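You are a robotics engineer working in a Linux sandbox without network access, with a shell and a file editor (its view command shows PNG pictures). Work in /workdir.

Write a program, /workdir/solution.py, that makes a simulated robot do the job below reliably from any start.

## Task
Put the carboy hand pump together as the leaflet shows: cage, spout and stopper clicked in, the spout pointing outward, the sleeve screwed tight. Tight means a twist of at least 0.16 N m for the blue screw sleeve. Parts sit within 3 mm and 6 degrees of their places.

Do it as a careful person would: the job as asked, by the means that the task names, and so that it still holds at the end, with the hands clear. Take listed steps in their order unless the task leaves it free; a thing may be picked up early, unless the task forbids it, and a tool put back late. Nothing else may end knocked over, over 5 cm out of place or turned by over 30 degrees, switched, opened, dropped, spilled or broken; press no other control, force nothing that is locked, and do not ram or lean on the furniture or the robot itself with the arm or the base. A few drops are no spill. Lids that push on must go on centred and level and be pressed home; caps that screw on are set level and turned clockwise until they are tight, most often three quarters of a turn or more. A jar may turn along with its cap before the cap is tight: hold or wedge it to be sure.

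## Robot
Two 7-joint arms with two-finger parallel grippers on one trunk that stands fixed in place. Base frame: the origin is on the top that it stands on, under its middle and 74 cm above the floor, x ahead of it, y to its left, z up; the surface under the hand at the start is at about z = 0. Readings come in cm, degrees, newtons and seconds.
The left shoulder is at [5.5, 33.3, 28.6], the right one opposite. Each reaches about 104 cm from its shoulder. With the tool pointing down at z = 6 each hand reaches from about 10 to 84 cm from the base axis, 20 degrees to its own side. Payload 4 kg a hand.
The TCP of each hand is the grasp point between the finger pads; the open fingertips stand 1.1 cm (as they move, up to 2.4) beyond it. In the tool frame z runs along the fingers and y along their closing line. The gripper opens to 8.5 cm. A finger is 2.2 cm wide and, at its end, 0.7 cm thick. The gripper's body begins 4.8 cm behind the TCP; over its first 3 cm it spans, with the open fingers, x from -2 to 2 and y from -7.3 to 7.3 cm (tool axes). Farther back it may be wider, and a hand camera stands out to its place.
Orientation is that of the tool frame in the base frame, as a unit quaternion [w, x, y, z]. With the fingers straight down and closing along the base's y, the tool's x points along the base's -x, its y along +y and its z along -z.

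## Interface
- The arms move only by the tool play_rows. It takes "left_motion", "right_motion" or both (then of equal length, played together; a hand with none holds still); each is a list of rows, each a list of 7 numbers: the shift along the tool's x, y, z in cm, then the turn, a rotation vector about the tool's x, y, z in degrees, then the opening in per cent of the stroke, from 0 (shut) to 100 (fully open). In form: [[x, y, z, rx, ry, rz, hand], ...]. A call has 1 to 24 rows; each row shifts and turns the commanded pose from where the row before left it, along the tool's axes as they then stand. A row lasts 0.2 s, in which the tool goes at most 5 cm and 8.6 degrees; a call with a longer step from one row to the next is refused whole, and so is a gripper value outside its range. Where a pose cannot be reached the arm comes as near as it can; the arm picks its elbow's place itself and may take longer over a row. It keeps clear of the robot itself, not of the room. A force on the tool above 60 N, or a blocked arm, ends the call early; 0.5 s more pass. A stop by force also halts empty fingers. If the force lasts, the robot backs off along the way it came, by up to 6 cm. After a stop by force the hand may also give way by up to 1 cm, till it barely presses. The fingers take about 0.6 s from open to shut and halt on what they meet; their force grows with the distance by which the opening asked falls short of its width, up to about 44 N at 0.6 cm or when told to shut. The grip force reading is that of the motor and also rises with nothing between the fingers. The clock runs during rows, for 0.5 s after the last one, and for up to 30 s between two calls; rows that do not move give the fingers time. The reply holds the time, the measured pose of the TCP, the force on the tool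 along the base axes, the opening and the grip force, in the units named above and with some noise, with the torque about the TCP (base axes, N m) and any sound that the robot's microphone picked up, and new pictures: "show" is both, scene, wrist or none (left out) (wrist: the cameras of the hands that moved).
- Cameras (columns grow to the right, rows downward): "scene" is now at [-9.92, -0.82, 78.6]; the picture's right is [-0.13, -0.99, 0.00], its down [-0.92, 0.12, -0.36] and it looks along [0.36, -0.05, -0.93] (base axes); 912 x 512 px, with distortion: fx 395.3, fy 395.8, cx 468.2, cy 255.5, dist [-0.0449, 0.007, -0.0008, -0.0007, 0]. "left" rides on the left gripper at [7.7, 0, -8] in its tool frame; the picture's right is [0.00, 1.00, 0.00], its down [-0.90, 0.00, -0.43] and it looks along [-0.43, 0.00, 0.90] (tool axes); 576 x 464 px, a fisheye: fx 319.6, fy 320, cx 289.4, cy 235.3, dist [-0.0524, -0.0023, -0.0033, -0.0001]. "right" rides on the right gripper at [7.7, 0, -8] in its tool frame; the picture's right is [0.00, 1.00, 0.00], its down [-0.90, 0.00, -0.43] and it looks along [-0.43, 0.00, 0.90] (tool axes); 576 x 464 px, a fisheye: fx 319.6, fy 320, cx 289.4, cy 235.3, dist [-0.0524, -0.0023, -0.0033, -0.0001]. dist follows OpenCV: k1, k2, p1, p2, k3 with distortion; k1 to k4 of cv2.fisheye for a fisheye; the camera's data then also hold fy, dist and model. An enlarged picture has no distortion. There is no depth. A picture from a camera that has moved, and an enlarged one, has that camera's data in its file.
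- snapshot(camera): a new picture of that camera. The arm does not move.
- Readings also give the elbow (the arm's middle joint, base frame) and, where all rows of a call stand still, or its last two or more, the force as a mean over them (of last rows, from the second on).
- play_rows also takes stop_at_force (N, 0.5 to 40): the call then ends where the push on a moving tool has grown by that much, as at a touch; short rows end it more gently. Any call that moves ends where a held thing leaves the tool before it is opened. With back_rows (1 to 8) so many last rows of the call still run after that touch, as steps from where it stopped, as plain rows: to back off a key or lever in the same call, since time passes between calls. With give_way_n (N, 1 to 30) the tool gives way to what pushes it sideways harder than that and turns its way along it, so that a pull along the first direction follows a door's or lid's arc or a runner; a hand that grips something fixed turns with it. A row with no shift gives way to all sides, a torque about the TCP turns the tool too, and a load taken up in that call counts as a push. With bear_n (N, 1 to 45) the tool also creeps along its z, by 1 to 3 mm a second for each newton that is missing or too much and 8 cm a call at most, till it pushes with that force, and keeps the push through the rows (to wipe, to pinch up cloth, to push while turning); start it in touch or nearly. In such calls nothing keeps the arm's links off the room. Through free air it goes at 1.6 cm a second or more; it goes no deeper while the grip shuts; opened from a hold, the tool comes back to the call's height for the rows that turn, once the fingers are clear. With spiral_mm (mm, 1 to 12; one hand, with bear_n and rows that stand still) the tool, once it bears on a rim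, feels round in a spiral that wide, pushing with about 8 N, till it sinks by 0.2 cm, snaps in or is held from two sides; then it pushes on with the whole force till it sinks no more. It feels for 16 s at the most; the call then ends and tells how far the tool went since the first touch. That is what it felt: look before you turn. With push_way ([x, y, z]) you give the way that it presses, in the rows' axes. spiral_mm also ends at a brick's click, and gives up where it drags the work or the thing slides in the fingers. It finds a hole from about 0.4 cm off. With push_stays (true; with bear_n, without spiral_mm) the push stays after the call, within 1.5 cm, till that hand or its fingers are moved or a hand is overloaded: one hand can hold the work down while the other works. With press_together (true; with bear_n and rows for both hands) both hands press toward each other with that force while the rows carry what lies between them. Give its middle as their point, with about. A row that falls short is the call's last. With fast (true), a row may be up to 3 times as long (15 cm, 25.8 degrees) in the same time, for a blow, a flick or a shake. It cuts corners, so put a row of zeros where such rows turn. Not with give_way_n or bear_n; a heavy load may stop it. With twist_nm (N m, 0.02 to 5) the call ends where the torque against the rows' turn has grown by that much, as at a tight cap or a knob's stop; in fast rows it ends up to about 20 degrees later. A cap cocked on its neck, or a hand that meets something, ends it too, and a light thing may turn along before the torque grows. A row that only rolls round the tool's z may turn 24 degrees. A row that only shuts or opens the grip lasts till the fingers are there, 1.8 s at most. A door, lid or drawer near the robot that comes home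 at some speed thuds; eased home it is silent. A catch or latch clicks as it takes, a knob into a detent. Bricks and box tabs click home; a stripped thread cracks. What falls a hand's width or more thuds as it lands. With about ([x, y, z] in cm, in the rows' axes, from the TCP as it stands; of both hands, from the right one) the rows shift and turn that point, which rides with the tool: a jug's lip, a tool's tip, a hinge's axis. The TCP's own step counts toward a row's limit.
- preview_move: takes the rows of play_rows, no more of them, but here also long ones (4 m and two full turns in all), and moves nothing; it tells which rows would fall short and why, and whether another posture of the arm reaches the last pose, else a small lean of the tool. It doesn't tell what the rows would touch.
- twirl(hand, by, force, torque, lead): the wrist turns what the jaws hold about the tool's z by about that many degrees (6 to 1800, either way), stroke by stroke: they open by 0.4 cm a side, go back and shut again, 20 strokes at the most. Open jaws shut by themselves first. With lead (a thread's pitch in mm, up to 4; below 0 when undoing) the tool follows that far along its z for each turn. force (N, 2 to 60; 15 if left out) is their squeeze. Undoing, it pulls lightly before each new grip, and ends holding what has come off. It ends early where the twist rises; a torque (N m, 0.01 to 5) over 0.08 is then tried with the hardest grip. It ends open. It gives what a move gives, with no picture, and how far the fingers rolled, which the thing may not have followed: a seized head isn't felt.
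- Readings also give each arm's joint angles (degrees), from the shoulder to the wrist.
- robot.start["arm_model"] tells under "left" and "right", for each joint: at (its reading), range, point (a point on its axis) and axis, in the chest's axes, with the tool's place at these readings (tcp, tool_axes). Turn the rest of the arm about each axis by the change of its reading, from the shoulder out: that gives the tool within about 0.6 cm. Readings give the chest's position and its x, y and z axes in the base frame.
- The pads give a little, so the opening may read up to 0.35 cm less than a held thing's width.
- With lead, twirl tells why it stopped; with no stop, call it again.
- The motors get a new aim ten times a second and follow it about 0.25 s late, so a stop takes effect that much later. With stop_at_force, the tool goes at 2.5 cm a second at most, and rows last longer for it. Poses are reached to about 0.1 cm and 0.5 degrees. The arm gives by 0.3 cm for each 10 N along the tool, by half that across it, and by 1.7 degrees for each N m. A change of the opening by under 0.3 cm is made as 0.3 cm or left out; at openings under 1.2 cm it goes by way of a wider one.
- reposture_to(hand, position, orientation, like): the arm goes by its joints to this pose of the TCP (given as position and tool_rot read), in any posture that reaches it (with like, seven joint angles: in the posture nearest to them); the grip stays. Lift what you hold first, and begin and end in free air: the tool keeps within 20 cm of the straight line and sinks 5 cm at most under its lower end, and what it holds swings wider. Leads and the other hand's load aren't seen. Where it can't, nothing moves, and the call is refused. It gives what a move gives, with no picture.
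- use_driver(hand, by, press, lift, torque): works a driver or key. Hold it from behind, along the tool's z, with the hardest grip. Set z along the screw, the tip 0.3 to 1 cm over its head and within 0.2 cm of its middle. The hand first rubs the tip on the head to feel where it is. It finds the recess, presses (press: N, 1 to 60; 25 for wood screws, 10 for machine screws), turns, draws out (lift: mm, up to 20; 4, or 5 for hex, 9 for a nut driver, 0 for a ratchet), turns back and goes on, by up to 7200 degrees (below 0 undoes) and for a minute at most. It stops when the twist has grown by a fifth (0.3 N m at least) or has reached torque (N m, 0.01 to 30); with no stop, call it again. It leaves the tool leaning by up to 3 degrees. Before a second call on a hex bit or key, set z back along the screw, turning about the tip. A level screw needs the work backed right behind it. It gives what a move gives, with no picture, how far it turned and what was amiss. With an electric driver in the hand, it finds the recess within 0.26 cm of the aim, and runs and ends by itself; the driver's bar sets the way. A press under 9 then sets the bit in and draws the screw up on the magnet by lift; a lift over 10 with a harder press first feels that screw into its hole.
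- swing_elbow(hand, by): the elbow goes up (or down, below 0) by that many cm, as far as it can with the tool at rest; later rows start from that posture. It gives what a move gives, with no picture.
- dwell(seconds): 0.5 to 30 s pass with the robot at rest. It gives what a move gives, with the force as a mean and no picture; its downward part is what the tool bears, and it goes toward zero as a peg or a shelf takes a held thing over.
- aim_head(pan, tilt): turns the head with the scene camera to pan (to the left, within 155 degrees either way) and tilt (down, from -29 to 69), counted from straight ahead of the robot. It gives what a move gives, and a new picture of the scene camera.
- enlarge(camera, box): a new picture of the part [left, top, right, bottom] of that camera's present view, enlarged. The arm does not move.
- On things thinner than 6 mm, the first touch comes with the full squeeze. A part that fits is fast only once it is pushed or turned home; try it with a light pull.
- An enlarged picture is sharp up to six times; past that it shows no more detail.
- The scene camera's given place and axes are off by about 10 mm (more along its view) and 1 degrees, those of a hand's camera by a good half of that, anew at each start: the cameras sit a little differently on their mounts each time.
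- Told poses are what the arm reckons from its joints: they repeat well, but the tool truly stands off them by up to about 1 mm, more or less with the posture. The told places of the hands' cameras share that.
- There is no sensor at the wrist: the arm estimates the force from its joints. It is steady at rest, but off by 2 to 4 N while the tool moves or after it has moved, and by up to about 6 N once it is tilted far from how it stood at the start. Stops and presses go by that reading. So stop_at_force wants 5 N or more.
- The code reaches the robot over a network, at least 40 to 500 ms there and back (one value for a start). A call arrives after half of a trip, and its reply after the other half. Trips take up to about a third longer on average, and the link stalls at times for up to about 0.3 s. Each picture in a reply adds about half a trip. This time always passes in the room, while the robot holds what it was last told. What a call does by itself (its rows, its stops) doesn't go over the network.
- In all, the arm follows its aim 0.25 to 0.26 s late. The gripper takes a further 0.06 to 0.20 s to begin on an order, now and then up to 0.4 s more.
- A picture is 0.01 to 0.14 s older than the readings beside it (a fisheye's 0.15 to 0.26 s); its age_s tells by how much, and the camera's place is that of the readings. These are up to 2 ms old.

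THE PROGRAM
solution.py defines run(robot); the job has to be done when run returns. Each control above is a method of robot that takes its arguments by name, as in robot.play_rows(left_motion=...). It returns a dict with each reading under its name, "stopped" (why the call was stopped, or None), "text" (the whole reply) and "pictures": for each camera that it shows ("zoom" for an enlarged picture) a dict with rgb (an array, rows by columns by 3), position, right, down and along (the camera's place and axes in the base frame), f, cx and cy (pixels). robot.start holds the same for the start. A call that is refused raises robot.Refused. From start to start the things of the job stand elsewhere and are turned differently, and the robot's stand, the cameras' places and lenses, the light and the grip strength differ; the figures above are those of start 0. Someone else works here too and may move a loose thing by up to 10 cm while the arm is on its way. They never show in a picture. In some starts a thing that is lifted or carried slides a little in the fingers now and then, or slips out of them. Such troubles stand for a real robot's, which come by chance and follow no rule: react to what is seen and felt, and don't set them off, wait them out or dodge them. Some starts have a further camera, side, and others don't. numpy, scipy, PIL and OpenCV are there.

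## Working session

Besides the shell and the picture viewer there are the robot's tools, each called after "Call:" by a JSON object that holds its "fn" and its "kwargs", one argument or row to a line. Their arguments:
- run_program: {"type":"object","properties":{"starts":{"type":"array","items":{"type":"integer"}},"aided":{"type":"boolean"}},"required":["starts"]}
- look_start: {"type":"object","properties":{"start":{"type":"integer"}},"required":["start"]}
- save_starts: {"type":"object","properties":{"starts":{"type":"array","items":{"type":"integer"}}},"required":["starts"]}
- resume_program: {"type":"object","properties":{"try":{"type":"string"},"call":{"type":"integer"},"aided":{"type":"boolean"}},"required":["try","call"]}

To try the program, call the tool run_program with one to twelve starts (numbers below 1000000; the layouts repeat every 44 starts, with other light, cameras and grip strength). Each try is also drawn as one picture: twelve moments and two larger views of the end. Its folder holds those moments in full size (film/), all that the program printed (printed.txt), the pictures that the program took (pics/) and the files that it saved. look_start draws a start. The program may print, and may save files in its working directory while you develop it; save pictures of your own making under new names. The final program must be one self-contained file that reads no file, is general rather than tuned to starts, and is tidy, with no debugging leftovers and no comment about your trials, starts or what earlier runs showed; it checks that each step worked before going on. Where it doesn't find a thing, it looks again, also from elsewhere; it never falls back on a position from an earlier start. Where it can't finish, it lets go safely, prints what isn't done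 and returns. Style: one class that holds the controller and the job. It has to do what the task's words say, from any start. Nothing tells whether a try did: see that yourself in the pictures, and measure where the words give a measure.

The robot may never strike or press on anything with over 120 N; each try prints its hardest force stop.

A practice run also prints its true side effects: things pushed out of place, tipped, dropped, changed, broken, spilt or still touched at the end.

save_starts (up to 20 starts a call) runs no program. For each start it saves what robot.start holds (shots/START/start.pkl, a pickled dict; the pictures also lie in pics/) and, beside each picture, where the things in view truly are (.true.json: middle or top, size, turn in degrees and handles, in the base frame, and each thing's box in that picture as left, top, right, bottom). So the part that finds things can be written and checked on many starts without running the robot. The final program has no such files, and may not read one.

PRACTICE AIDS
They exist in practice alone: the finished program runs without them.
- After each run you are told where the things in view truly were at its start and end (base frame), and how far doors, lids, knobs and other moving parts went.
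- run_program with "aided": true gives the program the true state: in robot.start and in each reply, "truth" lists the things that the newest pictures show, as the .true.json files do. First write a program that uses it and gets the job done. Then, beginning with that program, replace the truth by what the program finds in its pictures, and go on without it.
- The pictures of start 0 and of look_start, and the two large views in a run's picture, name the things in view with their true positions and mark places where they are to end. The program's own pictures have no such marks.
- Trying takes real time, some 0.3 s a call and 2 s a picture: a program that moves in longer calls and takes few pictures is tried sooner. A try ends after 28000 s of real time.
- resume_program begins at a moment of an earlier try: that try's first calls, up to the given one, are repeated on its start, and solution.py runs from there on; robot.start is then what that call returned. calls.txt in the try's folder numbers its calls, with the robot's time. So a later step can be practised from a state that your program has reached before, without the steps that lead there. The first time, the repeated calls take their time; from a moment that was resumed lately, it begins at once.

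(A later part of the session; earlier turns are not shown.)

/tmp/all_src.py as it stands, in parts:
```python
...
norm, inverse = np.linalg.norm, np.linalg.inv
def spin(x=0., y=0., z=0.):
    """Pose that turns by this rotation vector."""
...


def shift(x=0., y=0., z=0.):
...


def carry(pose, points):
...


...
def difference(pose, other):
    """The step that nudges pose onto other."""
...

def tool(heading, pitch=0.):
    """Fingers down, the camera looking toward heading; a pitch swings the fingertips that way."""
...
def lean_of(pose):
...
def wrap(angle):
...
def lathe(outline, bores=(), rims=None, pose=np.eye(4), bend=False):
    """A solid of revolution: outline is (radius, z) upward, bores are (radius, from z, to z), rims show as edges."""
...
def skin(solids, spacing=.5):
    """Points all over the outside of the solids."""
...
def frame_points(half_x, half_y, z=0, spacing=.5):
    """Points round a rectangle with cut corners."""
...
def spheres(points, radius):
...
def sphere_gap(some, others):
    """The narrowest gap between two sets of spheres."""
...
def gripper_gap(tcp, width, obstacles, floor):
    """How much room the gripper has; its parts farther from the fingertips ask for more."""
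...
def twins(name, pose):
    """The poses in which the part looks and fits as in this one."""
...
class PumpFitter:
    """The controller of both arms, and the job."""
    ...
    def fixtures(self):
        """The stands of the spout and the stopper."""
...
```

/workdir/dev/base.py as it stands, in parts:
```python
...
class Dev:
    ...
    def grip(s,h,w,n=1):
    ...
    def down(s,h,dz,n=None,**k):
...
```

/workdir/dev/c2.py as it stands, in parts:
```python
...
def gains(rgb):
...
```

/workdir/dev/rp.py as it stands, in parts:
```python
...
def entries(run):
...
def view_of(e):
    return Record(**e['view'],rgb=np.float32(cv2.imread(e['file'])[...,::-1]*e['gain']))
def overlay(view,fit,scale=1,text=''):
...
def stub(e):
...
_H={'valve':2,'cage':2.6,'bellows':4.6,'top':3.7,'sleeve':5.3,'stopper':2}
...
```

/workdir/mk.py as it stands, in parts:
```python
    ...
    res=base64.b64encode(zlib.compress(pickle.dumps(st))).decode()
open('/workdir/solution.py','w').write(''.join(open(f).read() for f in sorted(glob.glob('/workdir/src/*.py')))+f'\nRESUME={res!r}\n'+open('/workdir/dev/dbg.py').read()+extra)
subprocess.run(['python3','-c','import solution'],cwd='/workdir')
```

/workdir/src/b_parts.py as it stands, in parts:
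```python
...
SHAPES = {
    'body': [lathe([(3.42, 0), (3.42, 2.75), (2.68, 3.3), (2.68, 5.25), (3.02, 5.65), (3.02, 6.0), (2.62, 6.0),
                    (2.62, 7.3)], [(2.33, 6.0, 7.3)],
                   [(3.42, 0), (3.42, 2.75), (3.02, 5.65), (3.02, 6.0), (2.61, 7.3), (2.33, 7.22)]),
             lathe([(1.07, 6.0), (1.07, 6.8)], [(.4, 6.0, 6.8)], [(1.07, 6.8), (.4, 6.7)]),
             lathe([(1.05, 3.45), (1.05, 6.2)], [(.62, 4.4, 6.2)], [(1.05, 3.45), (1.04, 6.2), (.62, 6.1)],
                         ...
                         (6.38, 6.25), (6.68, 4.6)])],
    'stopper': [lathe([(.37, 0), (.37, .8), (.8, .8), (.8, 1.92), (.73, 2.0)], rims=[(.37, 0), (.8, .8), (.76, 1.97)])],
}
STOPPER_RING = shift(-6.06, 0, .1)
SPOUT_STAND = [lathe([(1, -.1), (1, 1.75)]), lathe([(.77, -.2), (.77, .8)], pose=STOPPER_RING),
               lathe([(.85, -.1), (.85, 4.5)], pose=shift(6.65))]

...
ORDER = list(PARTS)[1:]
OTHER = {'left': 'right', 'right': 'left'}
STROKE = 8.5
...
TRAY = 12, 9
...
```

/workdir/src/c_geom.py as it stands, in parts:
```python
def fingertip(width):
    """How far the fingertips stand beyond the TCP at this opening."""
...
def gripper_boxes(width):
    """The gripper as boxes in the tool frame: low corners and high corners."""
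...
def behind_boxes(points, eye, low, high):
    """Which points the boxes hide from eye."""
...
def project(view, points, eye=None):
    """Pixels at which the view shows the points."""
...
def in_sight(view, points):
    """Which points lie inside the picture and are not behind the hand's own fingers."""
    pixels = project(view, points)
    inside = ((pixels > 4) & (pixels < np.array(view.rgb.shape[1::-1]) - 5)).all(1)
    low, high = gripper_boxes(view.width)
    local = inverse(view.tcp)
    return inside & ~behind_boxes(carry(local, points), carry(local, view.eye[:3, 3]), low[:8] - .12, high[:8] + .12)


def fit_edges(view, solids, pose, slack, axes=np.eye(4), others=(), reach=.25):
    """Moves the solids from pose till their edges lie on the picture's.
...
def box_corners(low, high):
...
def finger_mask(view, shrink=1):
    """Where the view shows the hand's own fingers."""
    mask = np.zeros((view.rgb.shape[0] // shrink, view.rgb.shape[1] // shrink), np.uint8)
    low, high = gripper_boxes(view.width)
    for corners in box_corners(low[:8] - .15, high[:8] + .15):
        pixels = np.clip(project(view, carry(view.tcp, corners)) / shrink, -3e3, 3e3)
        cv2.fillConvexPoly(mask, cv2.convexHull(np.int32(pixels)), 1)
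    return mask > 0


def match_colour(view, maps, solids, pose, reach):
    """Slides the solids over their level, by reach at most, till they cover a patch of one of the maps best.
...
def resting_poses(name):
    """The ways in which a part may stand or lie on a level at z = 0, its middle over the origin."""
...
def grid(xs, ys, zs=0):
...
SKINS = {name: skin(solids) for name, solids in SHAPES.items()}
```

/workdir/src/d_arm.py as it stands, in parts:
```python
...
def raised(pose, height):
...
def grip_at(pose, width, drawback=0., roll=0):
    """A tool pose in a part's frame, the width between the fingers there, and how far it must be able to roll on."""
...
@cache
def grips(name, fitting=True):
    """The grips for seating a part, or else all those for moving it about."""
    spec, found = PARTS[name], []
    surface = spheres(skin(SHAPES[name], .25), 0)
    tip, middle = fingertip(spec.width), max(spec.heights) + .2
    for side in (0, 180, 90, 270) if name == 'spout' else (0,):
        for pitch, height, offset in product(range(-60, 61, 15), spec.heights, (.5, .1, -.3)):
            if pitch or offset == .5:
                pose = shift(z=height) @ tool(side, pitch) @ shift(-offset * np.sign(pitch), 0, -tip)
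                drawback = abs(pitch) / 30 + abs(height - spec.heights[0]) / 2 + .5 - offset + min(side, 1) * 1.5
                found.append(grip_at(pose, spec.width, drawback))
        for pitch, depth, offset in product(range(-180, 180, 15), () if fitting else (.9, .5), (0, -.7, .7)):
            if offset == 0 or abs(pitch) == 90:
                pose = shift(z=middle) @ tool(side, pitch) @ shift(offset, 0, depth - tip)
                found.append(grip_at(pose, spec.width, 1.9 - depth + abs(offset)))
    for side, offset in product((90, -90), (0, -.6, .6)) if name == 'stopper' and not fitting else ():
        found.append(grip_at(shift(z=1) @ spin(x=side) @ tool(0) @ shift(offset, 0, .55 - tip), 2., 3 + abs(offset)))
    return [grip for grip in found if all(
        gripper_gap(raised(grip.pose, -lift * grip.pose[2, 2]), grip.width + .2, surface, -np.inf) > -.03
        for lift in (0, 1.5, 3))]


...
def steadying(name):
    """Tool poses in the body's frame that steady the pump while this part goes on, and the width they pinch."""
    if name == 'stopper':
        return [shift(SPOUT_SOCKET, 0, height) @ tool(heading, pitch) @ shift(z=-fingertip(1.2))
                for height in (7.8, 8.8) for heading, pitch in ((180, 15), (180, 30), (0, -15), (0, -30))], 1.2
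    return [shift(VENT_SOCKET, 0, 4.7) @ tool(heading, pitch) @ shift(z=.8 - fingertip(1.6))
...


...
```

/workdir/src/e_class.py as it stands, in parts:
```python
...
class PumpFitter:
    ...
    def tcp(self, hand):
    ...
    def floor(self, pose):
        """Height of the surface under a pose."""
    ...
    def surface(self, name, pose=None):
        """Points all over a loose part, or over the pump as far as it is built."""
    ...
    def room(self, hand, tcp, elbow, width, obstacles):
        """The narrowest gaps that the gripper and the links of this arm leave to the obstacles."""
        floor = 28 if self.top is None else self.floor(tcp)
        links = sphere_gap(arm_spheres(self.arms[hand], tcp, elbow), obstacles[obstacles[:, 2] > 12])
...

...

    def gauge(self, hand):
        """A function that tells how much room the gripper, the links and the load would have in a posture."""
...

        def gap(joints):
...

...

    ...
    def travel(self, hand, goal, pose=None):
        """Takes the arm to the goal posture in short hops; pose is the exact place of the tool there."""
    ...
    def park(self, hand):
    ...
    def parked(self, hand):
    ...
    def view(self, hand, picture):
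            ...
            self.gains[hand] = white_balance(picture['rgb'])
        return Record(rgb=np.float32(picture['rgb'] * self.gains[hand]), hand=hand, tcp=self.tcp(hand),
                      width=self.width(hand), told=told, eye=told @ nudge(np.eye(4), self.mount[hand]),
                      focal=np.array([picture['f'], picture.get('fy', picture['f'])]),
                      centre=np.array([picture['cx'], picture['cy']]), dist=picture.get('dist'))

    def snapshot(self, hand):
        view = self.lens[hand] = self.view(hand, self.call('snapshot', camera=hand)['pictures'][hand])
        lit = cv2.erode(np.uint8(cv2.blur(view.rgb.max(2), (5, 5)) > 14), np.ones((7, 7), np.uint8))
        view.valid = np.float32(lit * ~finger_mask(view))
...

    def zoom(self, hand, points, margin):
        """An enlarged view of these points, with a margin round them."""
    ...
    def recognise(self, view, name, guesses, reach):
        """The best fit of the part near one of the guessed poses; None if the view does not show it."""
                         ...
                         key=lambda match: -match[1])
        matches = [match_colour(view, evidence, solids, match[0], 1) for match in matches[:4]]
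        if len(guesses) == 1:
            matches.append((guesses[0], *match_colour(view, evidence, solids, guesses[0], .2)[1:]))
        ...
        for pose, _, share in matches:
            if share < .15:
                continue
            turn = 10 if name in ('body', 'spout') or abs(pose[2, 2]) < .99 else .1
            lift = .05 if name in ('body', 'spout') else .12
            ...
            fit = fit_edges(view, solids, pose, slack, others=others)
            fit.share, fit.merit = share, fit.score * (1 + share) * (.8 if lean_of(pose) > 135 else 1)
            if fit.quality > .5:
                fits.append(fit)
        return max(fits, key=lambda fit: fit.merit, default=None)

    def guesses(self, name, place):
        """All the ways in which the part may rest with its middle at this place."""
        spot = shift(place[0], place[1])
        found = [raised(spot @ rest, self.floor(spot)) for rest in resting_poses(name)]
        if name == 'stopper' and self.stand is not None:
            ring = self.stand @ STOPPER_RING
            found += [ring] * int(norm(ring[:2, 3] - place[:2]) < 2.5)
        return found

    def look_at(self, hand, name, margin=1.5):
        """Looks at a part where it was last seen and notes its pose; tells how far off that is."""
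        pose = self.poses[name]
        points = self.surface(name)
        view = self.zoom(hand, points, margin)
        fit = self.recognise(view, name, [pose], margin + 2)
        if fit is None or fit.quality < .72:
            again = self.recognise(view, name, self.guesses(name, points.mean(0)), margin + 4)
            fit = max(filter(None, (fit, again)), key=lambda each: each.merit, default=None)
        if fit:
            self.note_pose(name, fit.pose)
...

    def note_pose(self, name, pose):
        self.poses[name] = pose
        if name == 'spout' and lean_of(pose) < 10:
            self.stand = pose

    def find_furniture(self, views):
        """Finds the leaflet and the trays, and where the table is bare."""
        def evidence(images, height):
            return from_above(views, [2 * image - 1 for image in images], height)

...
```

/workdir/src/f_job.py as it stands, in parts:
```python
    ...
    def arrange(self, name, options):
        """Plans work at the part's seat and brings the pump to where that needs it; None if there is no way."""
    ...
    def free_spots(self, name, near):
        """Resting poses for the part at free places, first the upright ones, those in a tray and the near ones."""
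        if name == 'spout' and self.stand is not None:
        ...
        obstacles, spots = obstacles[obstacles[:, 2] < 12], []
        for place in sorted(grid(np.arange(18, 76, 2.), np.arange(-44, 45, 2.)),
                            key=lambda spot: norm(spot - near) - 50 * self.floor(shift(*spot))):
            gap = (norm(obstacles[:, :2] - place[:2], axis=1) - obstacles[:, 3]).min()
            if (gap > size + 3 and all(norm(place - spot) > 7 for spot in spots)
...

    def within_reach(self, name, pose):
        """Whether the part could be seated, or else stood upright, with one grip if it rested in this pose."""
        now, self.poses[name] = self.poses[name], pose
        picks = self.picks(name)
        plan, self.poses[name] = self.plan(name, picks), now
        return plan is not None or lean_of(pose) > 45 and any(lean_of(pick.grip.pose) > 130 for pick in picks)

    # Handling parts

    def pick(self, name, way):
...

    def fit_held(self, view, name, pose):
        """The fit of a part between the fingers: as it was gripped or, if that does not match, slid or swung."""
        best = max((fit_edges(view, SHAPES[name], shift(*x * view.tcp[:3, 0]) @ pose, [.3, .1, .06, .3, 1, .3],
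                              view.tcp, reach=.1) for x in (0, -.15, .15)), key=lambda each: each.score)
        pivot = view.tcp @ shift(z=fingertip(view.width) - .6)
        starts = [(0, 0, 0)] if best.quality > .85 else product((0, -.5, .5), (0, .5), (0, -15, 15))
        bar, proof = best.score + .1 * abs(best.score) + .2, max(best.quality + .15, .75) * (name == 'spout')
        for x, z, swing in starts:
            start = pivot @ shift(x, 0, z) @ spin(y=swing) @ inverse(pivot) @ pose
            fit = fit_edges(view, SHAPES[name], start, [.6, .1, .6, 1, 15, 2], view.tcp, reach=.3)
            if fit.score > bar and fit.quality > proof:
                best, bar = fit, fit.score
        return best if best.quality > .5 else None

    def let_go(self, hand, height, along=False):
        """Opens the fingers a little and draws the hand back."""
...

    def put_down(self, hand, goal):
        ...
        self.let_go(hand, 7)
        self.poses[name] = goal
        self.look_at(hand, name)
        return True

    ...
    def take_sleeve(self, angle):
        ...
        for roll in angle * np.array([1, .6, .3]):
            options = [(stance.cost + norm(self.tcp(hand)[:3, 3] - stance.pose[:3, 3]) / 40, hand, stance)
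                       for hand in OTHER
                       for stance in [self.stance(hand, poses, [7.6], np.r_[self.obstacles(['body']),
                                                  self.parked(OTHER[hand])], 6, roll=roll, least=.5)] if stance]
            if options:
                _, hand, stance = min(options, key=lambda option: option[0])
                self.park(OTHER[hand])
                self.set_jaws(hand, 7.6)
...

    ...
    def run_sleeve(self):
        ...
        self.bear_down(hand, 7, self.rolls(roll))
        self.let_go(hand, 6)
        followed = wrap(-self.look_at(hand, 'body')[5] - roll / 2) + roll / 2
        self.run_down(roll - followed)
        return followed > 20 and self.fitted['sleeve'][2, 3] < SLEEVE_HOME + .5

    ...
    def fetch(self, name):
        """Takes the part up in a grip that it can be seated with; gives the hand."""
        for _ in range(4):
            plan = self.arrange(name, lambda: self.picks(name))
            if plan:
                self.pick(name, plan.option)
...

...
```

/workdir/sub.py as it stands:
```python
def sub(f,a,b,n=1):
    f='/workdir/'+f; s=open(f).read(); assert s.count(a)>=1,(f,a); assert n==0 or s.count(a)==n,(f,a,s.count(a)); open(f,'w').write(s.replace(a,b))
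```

View /tmp/m.png

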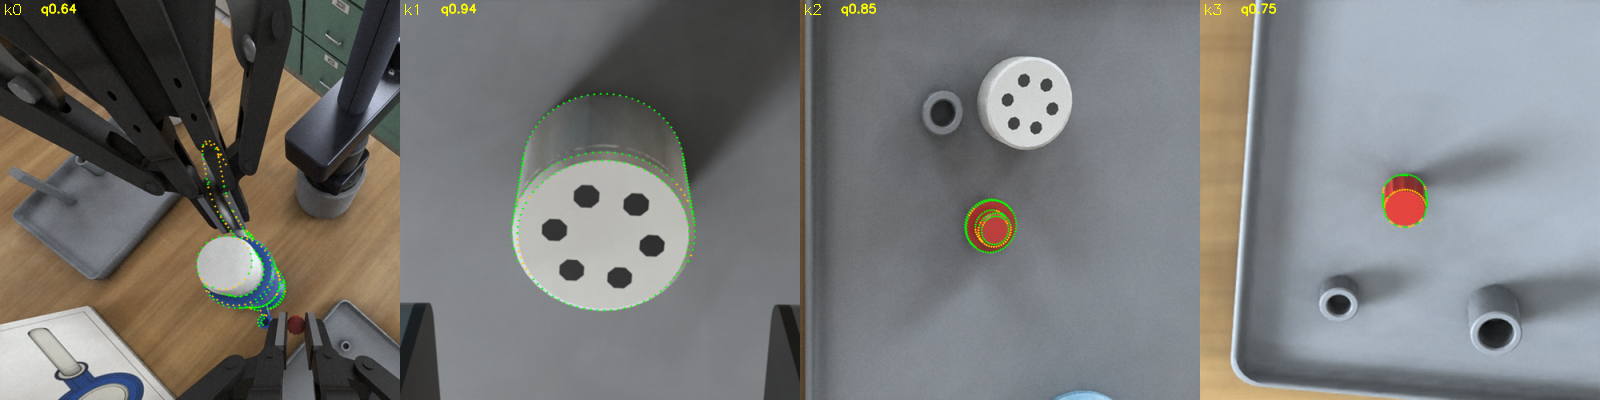

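```bash
cd /workdir && python3 - <<'E'
from sub import sub
B,C,D,E,F=('src/'+n for n in('b_parts.py','c_geom.py','d_arm.py','e_class.py','f_job.py'))
sub(B,"               lathe([(.85, -.1), (.85, 4.5)], pose=shift(6.65))]","               *(lathe([(.68, -.1), (.68, 4.5)], pose=shift(6.65, y)) for y in (-.45, .45))]")
sub(C,'''    """Which points lie inside the picture and are not behind the hand's own fingers."""''','''    """Which points lie inside the picture and are not behind any fingers."""''')
sub(C,'''    low, high = gripper_boxes(view.width)
    local = inverse(view.tcp)
    return inside & ~behind_boxes(carry(local, points), carry(local, view.eye[:3, 3]), low[:8] - .12, high[:8] + .12)
''','''    for tcp, width in view.grippers:
        (low, high), local = gripper_boxes(width), inverse(tcp)
        inside &= ~behind_boxes(carry(local, points), carry(local, view.eye[:3, 3]), low[:8] - .12, high[:8] + .12)
    return inside
''')
sub(C,'''    """Where the view shows the hand's own fingers."""''','''    """Where the view shows fingers."""''')
sub(C,'''    low, high = gripper_boxes(view.width)
    for corners in box_corners(low[:8] - .15, high[:8] + .15):
        pixels = np.clip(project(view, carry(view.tcp, corners)) / shrink, -3e3, 3e3)
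        cv2.fillConvexPoly(mask, cv2.convexHull(np.int32(pixels)), 1)
''','''    for tcp, width in view.grippers:
        low, high = gripper_boxes(width)
        for corners in box_corners(low[:8] - .15, high[:8] + .15):
            pixels = np.clip(project(view, carry(tcp, corners)) / shrink, -3e3, 3e3)
            cv2.fillConvexPoly(mask, cv2.convexHull(np.int32(pixels)), 1)
''')
sub(E,'''        return Record(rgb=np.float32(picture['rgb'] * self.gains[hand]), hand=hand, tcp=self.tcp(hand),
''','''        grippers = [(self.tcp(each), self.width(each)) for each in OTHER
                    if norm(self.tcp(each)[:3, 3] - self.tcp(hand)[:3, 3]) < 22]
        return Record(rgb=np.float32(picture['rgb'] * self.gains[hand]), hand=hand, tcp=self.tcp(hand),
''')
sub(E,"centre=np.array([picture['cx'], picture['cy']]), dist=picture.get('dist'))","centre=np.array([picture['cx'], picture['cy']]), dist=picture.get('dist'), grippers=grippers)")
sub(E,'''        matches = [match_colour(view, evidence, solids, match[0], 1) for match in matches[:4]]
''','''        leans = [round(lean_of(match[0]) / 10) for match in matches]
        matches = [match_colour(view, evidence, solids, match[0], 1) for rank, match in enumerate(matches)
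                   if rank < 4 or leans.index(leans[rank]) == rank]
''')
sub(E,'''            if share < .15:
                continue
''','''            if share < .15 and len(guesses) > 1:
                continue
''')
sub(E,'''            fit.share, fit.merit = share, fit.score * (1 + share) * (.8 if lean_of(pose) > 135 else 1)
            if fit.quality > .5:
''','''            fit.share, fit.merit = share, fit.score * (1 + max(share, 0)) * (.65 if lean_of(pose) > 135 else 1)
            if fit.quality > (.5 if share > .15 else .72):
''')
sub(E,'''    def look_at(self, hand, name, margin=1.5):''','''    def look_at(self, hand, name, unsure=False):''')
sub(E,'''        points = self.surface(name)
        view = self.zoom(hand, points, margin)
        fit = self.recognise(view, name, [pose], margin + 2)
        if fit is None or fit.quality < .72:
            again = self.recognise(view, name, self.guesses(name, points.mean(0)), margin + 4)
''','''        points = self.surface(name)
        middle = carry(pose, SKINS[name]).mean(0)
        view = self.zoom(hand, points[norm(points[:, :2] - middle[:2], axis=1) < 7], 1.5)
        fit = self.recognise(view, name, [pose], 3.5)
        if unsure or fit is None or fit.quality < .72:
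            again = self.recognise(view, name, self.guesses(name, middle), 5.5)
''')
sub(E,'''        self.poses[name] = pose
        if name == 'spout' and lean_of(pose) < 10:
            self.stand = pose
''','''        if name == 'spout' and lean_of(pose) < 10:
            self.stand = pose
        if name == 'stopper' and lean_of(pose) < 10 and self.stand is not None:
            step = difference(pose, self.stand @ STOPPER_RING)
            pose = raised(pose, step[2]) if norm(step[:2]) < .8 else pose
        self.poses[name] = pose
''')
sub(E,'''        spot = shift(place[0], place[1])
        found = [raised(spot @ rest, self.floor(spot)) for rest in resting_poses(name)]
        if name == 'stopper' and self.stand is not None:
            ring = self.stand @ STOPPER_RING
            found += [ring] * int(norm(ring[:2, 3] - place[:2]) < 2.5)
        return found
''','''        spot = shift(place[0], place[1])
        return [raised(spot @ rest, self.floor(spot)) for rest in resting_poses(name)]
''')
sub(E,'''    def gauge(self, hand):''','''    def handiest(self, poses, width, without=(), hover=1, **needs):
        """The hand that gets into one of these tool poses most easily, and its stance; None if neither does."""
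        obstacles, options = self.obstacles(without), []
        for hand in OTHER:
            stance = self.stance(hand, poses, [width], np.r_[obstacles, self.parked(OTHER[hand])], hover, **needs)
            if stance:
                options.append((stance.cost + norm(self.tcp(hand)[:3, 3] - stance.pose[:3, 3]) / 40, hand, stance))
        return min(options)[1:] if options else None

    def gauge(self, hand):''')
sub(E,'''    def note_pose(self, name, pose):''','''    def study(self, name):
        """Takes a close look at a loose part from a slant, to be sure of how it rests."""
        middle = shift(*self.surface(name).mean(0))
        poses = [middle @ tool(heading, 15) @ shift(-1, 0, -10) for heading in range(0, 360, 30)]
        choice = self.handiest(poses, STROKE, least=1.5)
        if choice:
            hand, stance = choice
            self.park(OTHER[hand])
            self.travel(hand, stance.joints, stance.pose)
            self.look_at(hand, name, unsure=True)

    def note_pose(self, name, pose):''')
sub(F,'''            options = [(stance.cost + norm(self.tcp(hand)[:3, 3] - stance.pose[:3, 3]) / 40, hand, stance)
                       for hand in OTHER
                       for stance in [self.stance(hand, poses, [7.6], np.r_[self.obstacles(['body']),
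                                                  self.parked(OTHER[hand])], 6, roll=roll, least=.5)] if stance]
            if options:
                _, hand, stance = min(options, key=lambda option: option[0])
''','''            choice = self.handiest(poses, 7.6, ['body'], 6, roll=roll, least=.5)
            if choice:
                hand, stance = choice
''')
sub(F,"wrap(-self.look_at(hand, 'body')[5] - roll / 2)","wrap(-self.look_at(hand, 'body', unsure=True)[5] - roll / 2)")
sub(F,'''            self.let_go(hand, 6)
            self.look_at(hand, 'body')
''','''            self.let_go(hand, 6)
            self.look_at(hand, 'body', unsure=True)
''')
sub(F,'''        self.poses[name] = goal
        self.look_at(hand, name)
''','''        self.poses[name] = goal
        self.look_at(hand, name, unsure=True)
''')
sub(F,'''        for _ in range(4):
            plan = self.arrange(name, lambda: self.picks(name))
''','''        if self.setbacks or name == 'stopper' or lean_of(self.poses[name]) > 10:
            self.study(name)
        for _ in range(4):
            plan = self.arrange(name, lambda: self.picks(name))
''')
s=open(F).read(); a=s.index('    def fit_held('); b=s.index('    def let_go(')
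s=s[:a]+'''    def fit_held(self, view, name, pose):
        """The fit of a part between the fingers: as it was gripped or, if that matches less well, slid down."""
        def best_of(steps, axes, slack):
            return max((fit_edges(view, SHAPES[name], shift(*axes[:3, :3] @ step) @ pose, [*slack, .3, .5, .3], axes,
                                  reach=.12) for step in steps), key=lambda each: each.score)

        fit = best_of(grid([0, -.15, .15], 0), view.tcp, [.15, .1, .05])
        if fit.quality < .88:
            downward = view.tcp @ spin(y=np.degrees(np.arctan2(-view.tcp[2, 0], -view.tcp[2, 2])))
            slid = best_of(grid(0, 0, np.arange(.3, 2.2, .3)), downward, [.06, .1, .2])
            if slid.score > fit.score + .15 * abs(fit.score) + .3 and slid.quality > fit.quality:
                fit = slid
        return fit if fit.quality > .45 else None

'''+s[b:]
open(F,'w').write(s)
sub(F,'''        now, self.poses[name] = self.poses[name], pose
        picks = self.picks(name)
        plan, self.poses[name] = self.plan(name, picks), now
        return plan is not None or lean_of(pose) > 45 and any(lean_of(pick.grip.pose) > 130 for pick in picks)
''','''        now, self.poses[name] = self.poses[name], pose
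        picks = self.picks(name)
        handy = lean_of(pose) > 45 and any(lean_of(pick.grip.pose) > 130 for pick in picks) or self.plan(name, picks)
        self.poses[name] = now
        return bool(handy)
''')
sub(F,'''first the upright ones, those in a tray and the near ones."""''','''first the upright ones and the near ones."""''')
sub(F,'''        for place in sorted(grid(np.arange(18, 76, 2.), np.arange(-44, 45, 2.)),
                            key=lambda spot: norm(spot - near) - 50 * self.floor(shift(*spot))):
''','''        for place in sorted(grid(np.arange(18, 76, 2.), np.arange(-50, 51, 2.)), key=lambda spot: norm(spot - near)):
''')
sub(D,'''    for side, offset in product((90, -90), (0, -.6, .6)) if name == 'stopper' and not fitting else ():
        found.append(grip_at(shift(z=1) @ spin(x=side) @ tool(0) @ shift(offset, 0, .55 - tip), 2., 3 + abs(offset)))
''','''    if name == 'stopper':
        found += [grip for grip in lying_stopper_grips() if lean_of(grip.pose) > 115 or not fitting]
''')
sub(D,'''@cache
def grips(''','''def lying_stopper_grips():
    """Grips that keep off the surface under a lying stopper: across its head, end to end, or on its head's faces."""
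    found, head, tip = [], grid(0, 0, np.linspace(.8, 2, 13)), fingertip(1.6)
    for side, pitch, place in product((1, -1), range(30, 136, 15), np.arange(-.4, 3.3, .3)):
        corner = 1.1 * abs(np.cos(np.radians(pitch)))
        pose = shift(side * (.62 - corner), 0, place) @ tool(0, side * pitch) @ shift(z=-tip)
        x, _, z = carry(inverse(pose), head).T
        overlap = np.mean((abs(x) < 1.05) & (z < tip - .05))
        if overlap > .45:
            found.append(grip_at(pose, 1.6, 4.5 - 3 * overlap + abs(pitch - 45) / 60))
    for side, offset in product((90, -90), (0, -.5, .5, -1, 1)):
        for middle, width, depth, drawback in ((1, 2., .55, 3), (1.4, 1.2, -.45, 5)):
            pose = shift(z=middle) @ spin(x=side) @ tool(0) @ shift(offset, 0, depth - fingertip(width))
            found.append(grip_at(pose, width, drawback + abs(offset)))
    return found


@cache
def grips(''')
sub('dev/rp.py',"    return Record(**e['view'],","    e['view'].setdefault('grippers',[(e['view']['tcp'],e['view']['width'])])\n    return Record(**e['view'],")
sub('dev/rp.py',"    lit = cv2.erode","    v.grippers=[(v.tcp,8.5)]\n    lit = cv2.erode")
E
cat > dev/t13.py <<'E'
# held fits: from the true pose (+grip error), with synthetic slides
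from rp import *
import rp
from multiprocessing import Pool
def job(e):
    v=view_of(e); s=stub(e); n=e['name']; rng=np.random.default_rng(v.k); c=[0,0,rp._H.get(n,4)/2]
    P=e['prior']; out=[]
    for slide in (0,.4,.9):
        g=v.tcp[:3,:3]@(-v.tcp[2,:3]*[1,0,1]); f=s.fit_held(v,n,shift(*-slide*g/norm(g))@P)
        out.append((norm(carry(f.pose,c)-carry(P,c)),f.quality) if f else (9,0))
    return e['run'][-2:],v.k,n,out
if __name__=='__main__':
    import rp
    J=[]
    for run in sys.argv[1:]:
        for e in entries(run):
            if e['kind']=='held' and e['truth'] is not None:
                c=[0,0,rp._H.get(e['name'],4)/2]
                if norm(carry(e['truth'],c)-carry(e['prior'],c))<.2 and abs(lean_of(e['truth'])-lean_of(e['prior']))<3: J.append(e)
    R=Pool(2).map(job,J)
    for n in ORDER:
        A=np.array([r[3] for r in R if r[2]==n])
        if len(A): print(n,len(A),'err med/max',np.median(A[:,:,0],0),A[:,:,0].max(0),'n>.3',(A[:,:,0]>.3).sum(0),'q min/med',A[:,0,1].min().round(2),np.median(A[:,0,1]).round(2))
E
cd dev; time python3 t13.py 022_start{0,1,3,4,7,9,12}
```

```text
valve 14 err med/max [0.04 0.21 0.08] [0.1  0.41 0.13] n>.3 [0 7 0] q min/med 0.81 0.9
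cage 16 err med/max [0.04 0.04 0.05] [0.1  0.16 0.19] n>.3 [0 0 0] q min/med 0.79 0.96
bellows 10 err med/max [0.06 0.05 0.05] [0.3  0.26 0.23] n>.3 [1 0 0] q min/med 0.56 0.83
top 13 err med/max [0.07 0.07 0.07] [0.09 0.11 0.1 ] n>.3 [0 0 0] q min/med 0.84 0.91
sleeve 12 err med/max [0.05 0.05 0.05] [0.08 0.1  0.08] n>.3 [0 0 0] q min/med 0.91 0.94
spout 15 err med/max [0.04 0.34 0.24] [0.09 0.46 1.01] n>.3 [ 0 10  7] q min/med 0.75 0.85
stopper 12 err med/max [0.07 0.2  0.08] [0.32 0.44 0.32] n>.3 [1 5 1] q min/med 0.73 0.77
real	0m43.099s
user	1m17.295s
sys	0m0.287s
```

```bash
cd /workdir && python3 - <<'E'
from sub import sub
F='src/f_job.py'
sub(F,'''        if fit.quality < .88:
''','''        strayed = norm(difference(pose, fit.pose)[:3]) > .18
        if strayed or fit.quality < .88:
''')
sub(F,'''            if slid.score > fit.score + .15 * abs(fit.score) + .3 and slid.quality > fit.quality:
''','''            if (slid.score - fit.score) / (abs(fit.score) + 2) > (-.1 if strayed else .18):
''')
E
cd dev; (python3 t4.py stopper 022_start{1,3,4,6,7,9,12} & python3 t4.py bellows 022_start{1,3,4,6,7,9,12}; wait) | sed 's/np.float64//g'
```

```text
stopper 19
[0.92 0.4  0.49 0.91 0.71 0.85 0.28 0.46 0.14 0.8  0.75 0.71 0.81 0.87 0.74 0.86 0.71 0.27 0.42]
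{(0, 'r', 0.73): 0.08, (0, 'r', 0.76): -0.04, (0, 'z', 0.0): 0.04, (0, 'z', 0.8): -0.04} 1.3459820586550615
[0.91 0.45 0.57 0.91 0.42 0.87 0.32 0.57 0.19 0.81 0.83 0.89 0.91 0.88 0.84 0.93 0.87 0.4  0.42]
bellows 21
[0.78 0.87 0.85 0.88 0.72 0.87 0.85 0.72 0.84 0.89 0.75 0.88 0.87 0.79 0.8  0.84 0.77 0.88 0.84 0.74 0.76]
{(0, 'z', 4.6): -0.04} 1.537260128801727
[0.75 0.89 0.84 0.89 0.72 0.85 0.84 0.75 0.87 0.89 0.77 0.88 0.86 0.79 0.8  0.84 0.81 0.88 0.84 0.79 0.75]
```

```bash
cd /workdir && sed -i 's/(.8, .8), (.76, 1.97)\]/(.8, .8), (.73, 1.98)]/' src/b_parts.py && cd dev && python3 t13.py 022_start{0,1,3,4,7,9,12} | grep -v -E "^(cage|top|sleeve)"; cat >> rp.py <<'E'
def fitter(run,call=None):
    F=sorted(glob.glob(f'/workdir/runs/{run}/state_*.pkl'),key=lambda f:int(f.split('_')[-1][:-4]))
    st=pickle.load(open(f'/workdir/runs/{run}/state_{call}.pkl' if call else F[-1],'rb'))
    R=Record(start=pickle.load(open('/workdir/shots/0/start.pkl','rb')))
    s=PumpFitter(R); vars(s).update(st); s.setbacks=0
    for h in OTHER: s.state[h+'_joint angles']=s.rest[h]
    return s
E
cat > t14.py <<'E'
from rp import *
import time
from multiprocessing import Pool
def job(a):
    run,seed=a; s=fitter(run); rng=np.random.default_rng(seed)
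    fx=np.r_[spheres(skin(s.fixtures(),.2),0),*[spheres(carry(t,frame_points(TRAY[0]-.2,TRAY[1]-.2,1.0)),.35) for t in s.trays]]
    while seed:
        P=s.stand@shift(rng.uniform(-9,9),rng.uniform(-3,4)); P=shift(*P[:2,3],.4)@spin(z=rng.uniform(0,360))@resting_poses('stopper')[2]
        g=sphere_gap(spheres(carry(P,SKINS['stopper']),0),fx)
        if .03<g<.8 and s.floor(P): s.poses['stopper']=P; break
    t=time.time(); A=s.picks('stopper'); B=[] if A else s.picks('stopper',False); L=inverse(s.stand)@s.poses['stopper']
    return f"{run[-2:]} {carry(L,[0,0,1])[:2]} {L[:2,2]} fit {len(A)} relay {len(B)} {[(round(180-lean_of(p.grip.pose)),p.grip.width,round(p.cost,1)) for p in (A or B)[:2]]} {time.time()-t:.0f}s"
if __name__=='__main__':
    J=[(f'022_start{n}',0) for n in (0,4,6,3)]+[(f'022_start{n}',k+1) for k,n in enumerate((0,4,6,3,9,12,1)*2)]
    print(*Pool(2).map(job,J),sep='\n')
E
python3 t14.py | sed 's/np.float64//g'
```

```text
valve 14 err med/max [0.04 0.05 0.08] [0.1  0.37 0.13] n>.3 [0 1 0] q min/med 0.81 0.9
bellows 10 err med/max [0.06 0.05 0.05] [0.3  0.26 0.23] n>.3 [1 0 0] q min/med 0.56 0.83
spout 15 err med/max [0.04 0.34 0.1 ] [0.09 0.46 0.97] n>.3 [ 0 10  2] q min/med 0.75 0.85
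stopper 12 err med/max [0.05 0.09 0.06] [0.13 0.43 0.25] n>.3 [0 4 0] q min/med 0.74 0.81
t0 [ 9.71 -1.38] [1.   0.08] fit 0 relay 8 [(90, 1.2, (6.2)), (90, 1.2, (6.2))] 3s
t4 [-3.75  1.22] [-0.5  -0.87] fit 0 relay 18 [(90, 1.2, (5.2)), (90, 1.2, (5.7))] 2s
t6 [-4.23  1.29] [-0.95  0.31] fit 0 relay 10 [(90, 1.2, (5.4)), (90, 1.2, (5.5))] 3s
t3 [-4.23  3.01] [ 0.04 -1.  ] fit 0 relay 28 [(135, 1.6, (4.9)), (90, 1.2, (5.0))] 3s
t0 [ 8.08 -0.82] [-0.9   0.43] fit 0 relay 0 [] 3s
t4 [-4.29 -0.91] [ 0.4  -0.92] fit 20 relay 0 [(60, 1.6, (3.7)), (60, 1.6, (3.8))] 0s
t6 [-7.46 -1.34] [ 0.28 -0.96] fit 0 relay 2 [(90, 1.2, (6.5)), (90, 1.2, (7.3))] 2s
t3 [7.97 0.58] [ 0.96 -0.28] fit 0 relay 1 [(75, 1.6, (4.6))] 3s
t9 [-3.86 -2.62] [-0.68  0.73] fit 0 relay 20 [(90, 1.2, (6.0)), (90, 1.2, (6.0))] 2s
12 [ 0.69 -0.6 ] [-0.76  0.65] fit 0 relay 0 [] 3s
t1 [-4.95 -0.9 ] [ 0.72 -0.69] fit 14 relay 0 [(60, 1.6, (3.0)), (60, 1.6, (3.6))] 0s
t0 [-1.12 -0.39] [0.76 0.65] fit 0 relay 0 [] 3s
t4 [5.   2.01] [ 0.86 -0.5 ] fit 0 relay 4 [(90, 1.6, (5.6)), (90, 1.6, (5.6))] 2s
t6 [ 8.21 -1.55] [ 0.44 -0.9 ] fit 0 relay 2 [(90, 1.2, (7.9)), (90, 1.2, (8.3))] 2s
t3 [-6.69  0.49] [-0.88 -0.48] fit 0 relay 0 [] 2s
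t9 [-5.77 -0.55] [0.21 0.98] fit 0 relay 5 [(90, 1.2, (7.0)), (90, 1.2, (7.5))] 2s
12 [6.57 2.99] [ 0.48 -0.88] fit 0 relay 22 [(105, 1.6, (3.7)), (105, 1.6, (3.8))] 3s
t1 [6.48 1.49] [-0.95 -0.32] fit 0 relay 9 [(90, 2.0, (5.2)), (90, 2.0, (5.2))] 2s
```

```bash
cd /workdir/dev && cat > t15.py <<'E'
from rp import *
for run in ('022_start4','022_start6','022_start0'):
    s=fitter(run); P=s.poses['stopper']; ob=s.obstacles(['stopper']); print(run,P[:3,3],len(lying_stopper_grips()),len(grips('stopper',False)))
    R=[]
    for g in lying_stopper_grips():
        if g.width==1.2: continue
        for tw in twins('stopper',P):
            T=tw@g.pose
            if T[2,2]<-.42 and abs(T[2,1])<.2: R.append((round(gripper_gap(T,g.width+.6,ob,-9),2),round(gripper_gap(T,g.width+.2,ob[:1],.4),2),round(180-lean_of(g.pose)),g.width,round(g.drawback,1),any(np.allclose(g.pose,h.pose) for h in grips('stopper',False))))
    print(sorted(R,reverse=True)[:7])
E
python3 t15.py | sed 's/np.float64//g'
```

```text
022_start4 [ 24.81 -33.16   1.17] 112 218
[((0.42), (0.23), 90, 2.0, 4, True), ((0.42), (0.23), 90, 2.0, 4, True), ((0.35), (-0.3), 90, 2.0, 4, True), ((0.35), (-0.3), 90, 2.0, 4, True), ((0.34), (0.22), 90, 2.0, 4, True), ((0.27), (0.15), 45, 1.6, (2.7), True), ((0.27), (-0.26), 45, 1.6, (2.7), True)]
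022_start6 [ 24.23 -23.37   1.21] 112 218
[((0.62), (0.26), 90, 2.0, 4, True), ((0.62), (0.26), 90, 2.0, 4, True), ((0.62), (0.26), 90, 2.0, 4, True), ((0.62), (0.26), 90, 2.0, 4, True), ((0.62), (-0.26), 90, 2.0, 4, True), ((0.59), (0.29), 90, 2.0, 4, True), ((0.59), (0.29), 90, 2.0, 4, True)]
022_start0 [ 30.92 -25.02   1.17] 112 218
[((0.05), (-0.5), 90, 2.0, 3.5, True), ((0.05), (-0.5), 90, 2.0, 3.5, True), ((-0.05), (0.16), 75, 1.6, (3.4), True), ((-0.05), (0.16), 75, 1.6, (3.4), True), ((-0.07), (-0.02), 90, 2.0, 3.5, True), ((-0.07), (-4.01), 90, 2.0, 3.5, True), ((-0.09), (0.16), 75, 1.6, (2.7), True)]
```

```bash
cd /workdir && python3 - <<'E'
from sub import sub
sub('src/d_arm.py','(1.4, 1.2, -.45, 5))','(1.4, 1.2, -.45, 7))')
sub('src/e_class.py','floor = 28 if self.top is None else self.floor(tcp)','floor = 28 if self.top is None else self.floor(tcp) - .1')
sub('dev/dbg.py','TRIES=4','TRIES=5')
E
python3 mk.py
```

```text
(no output)
```

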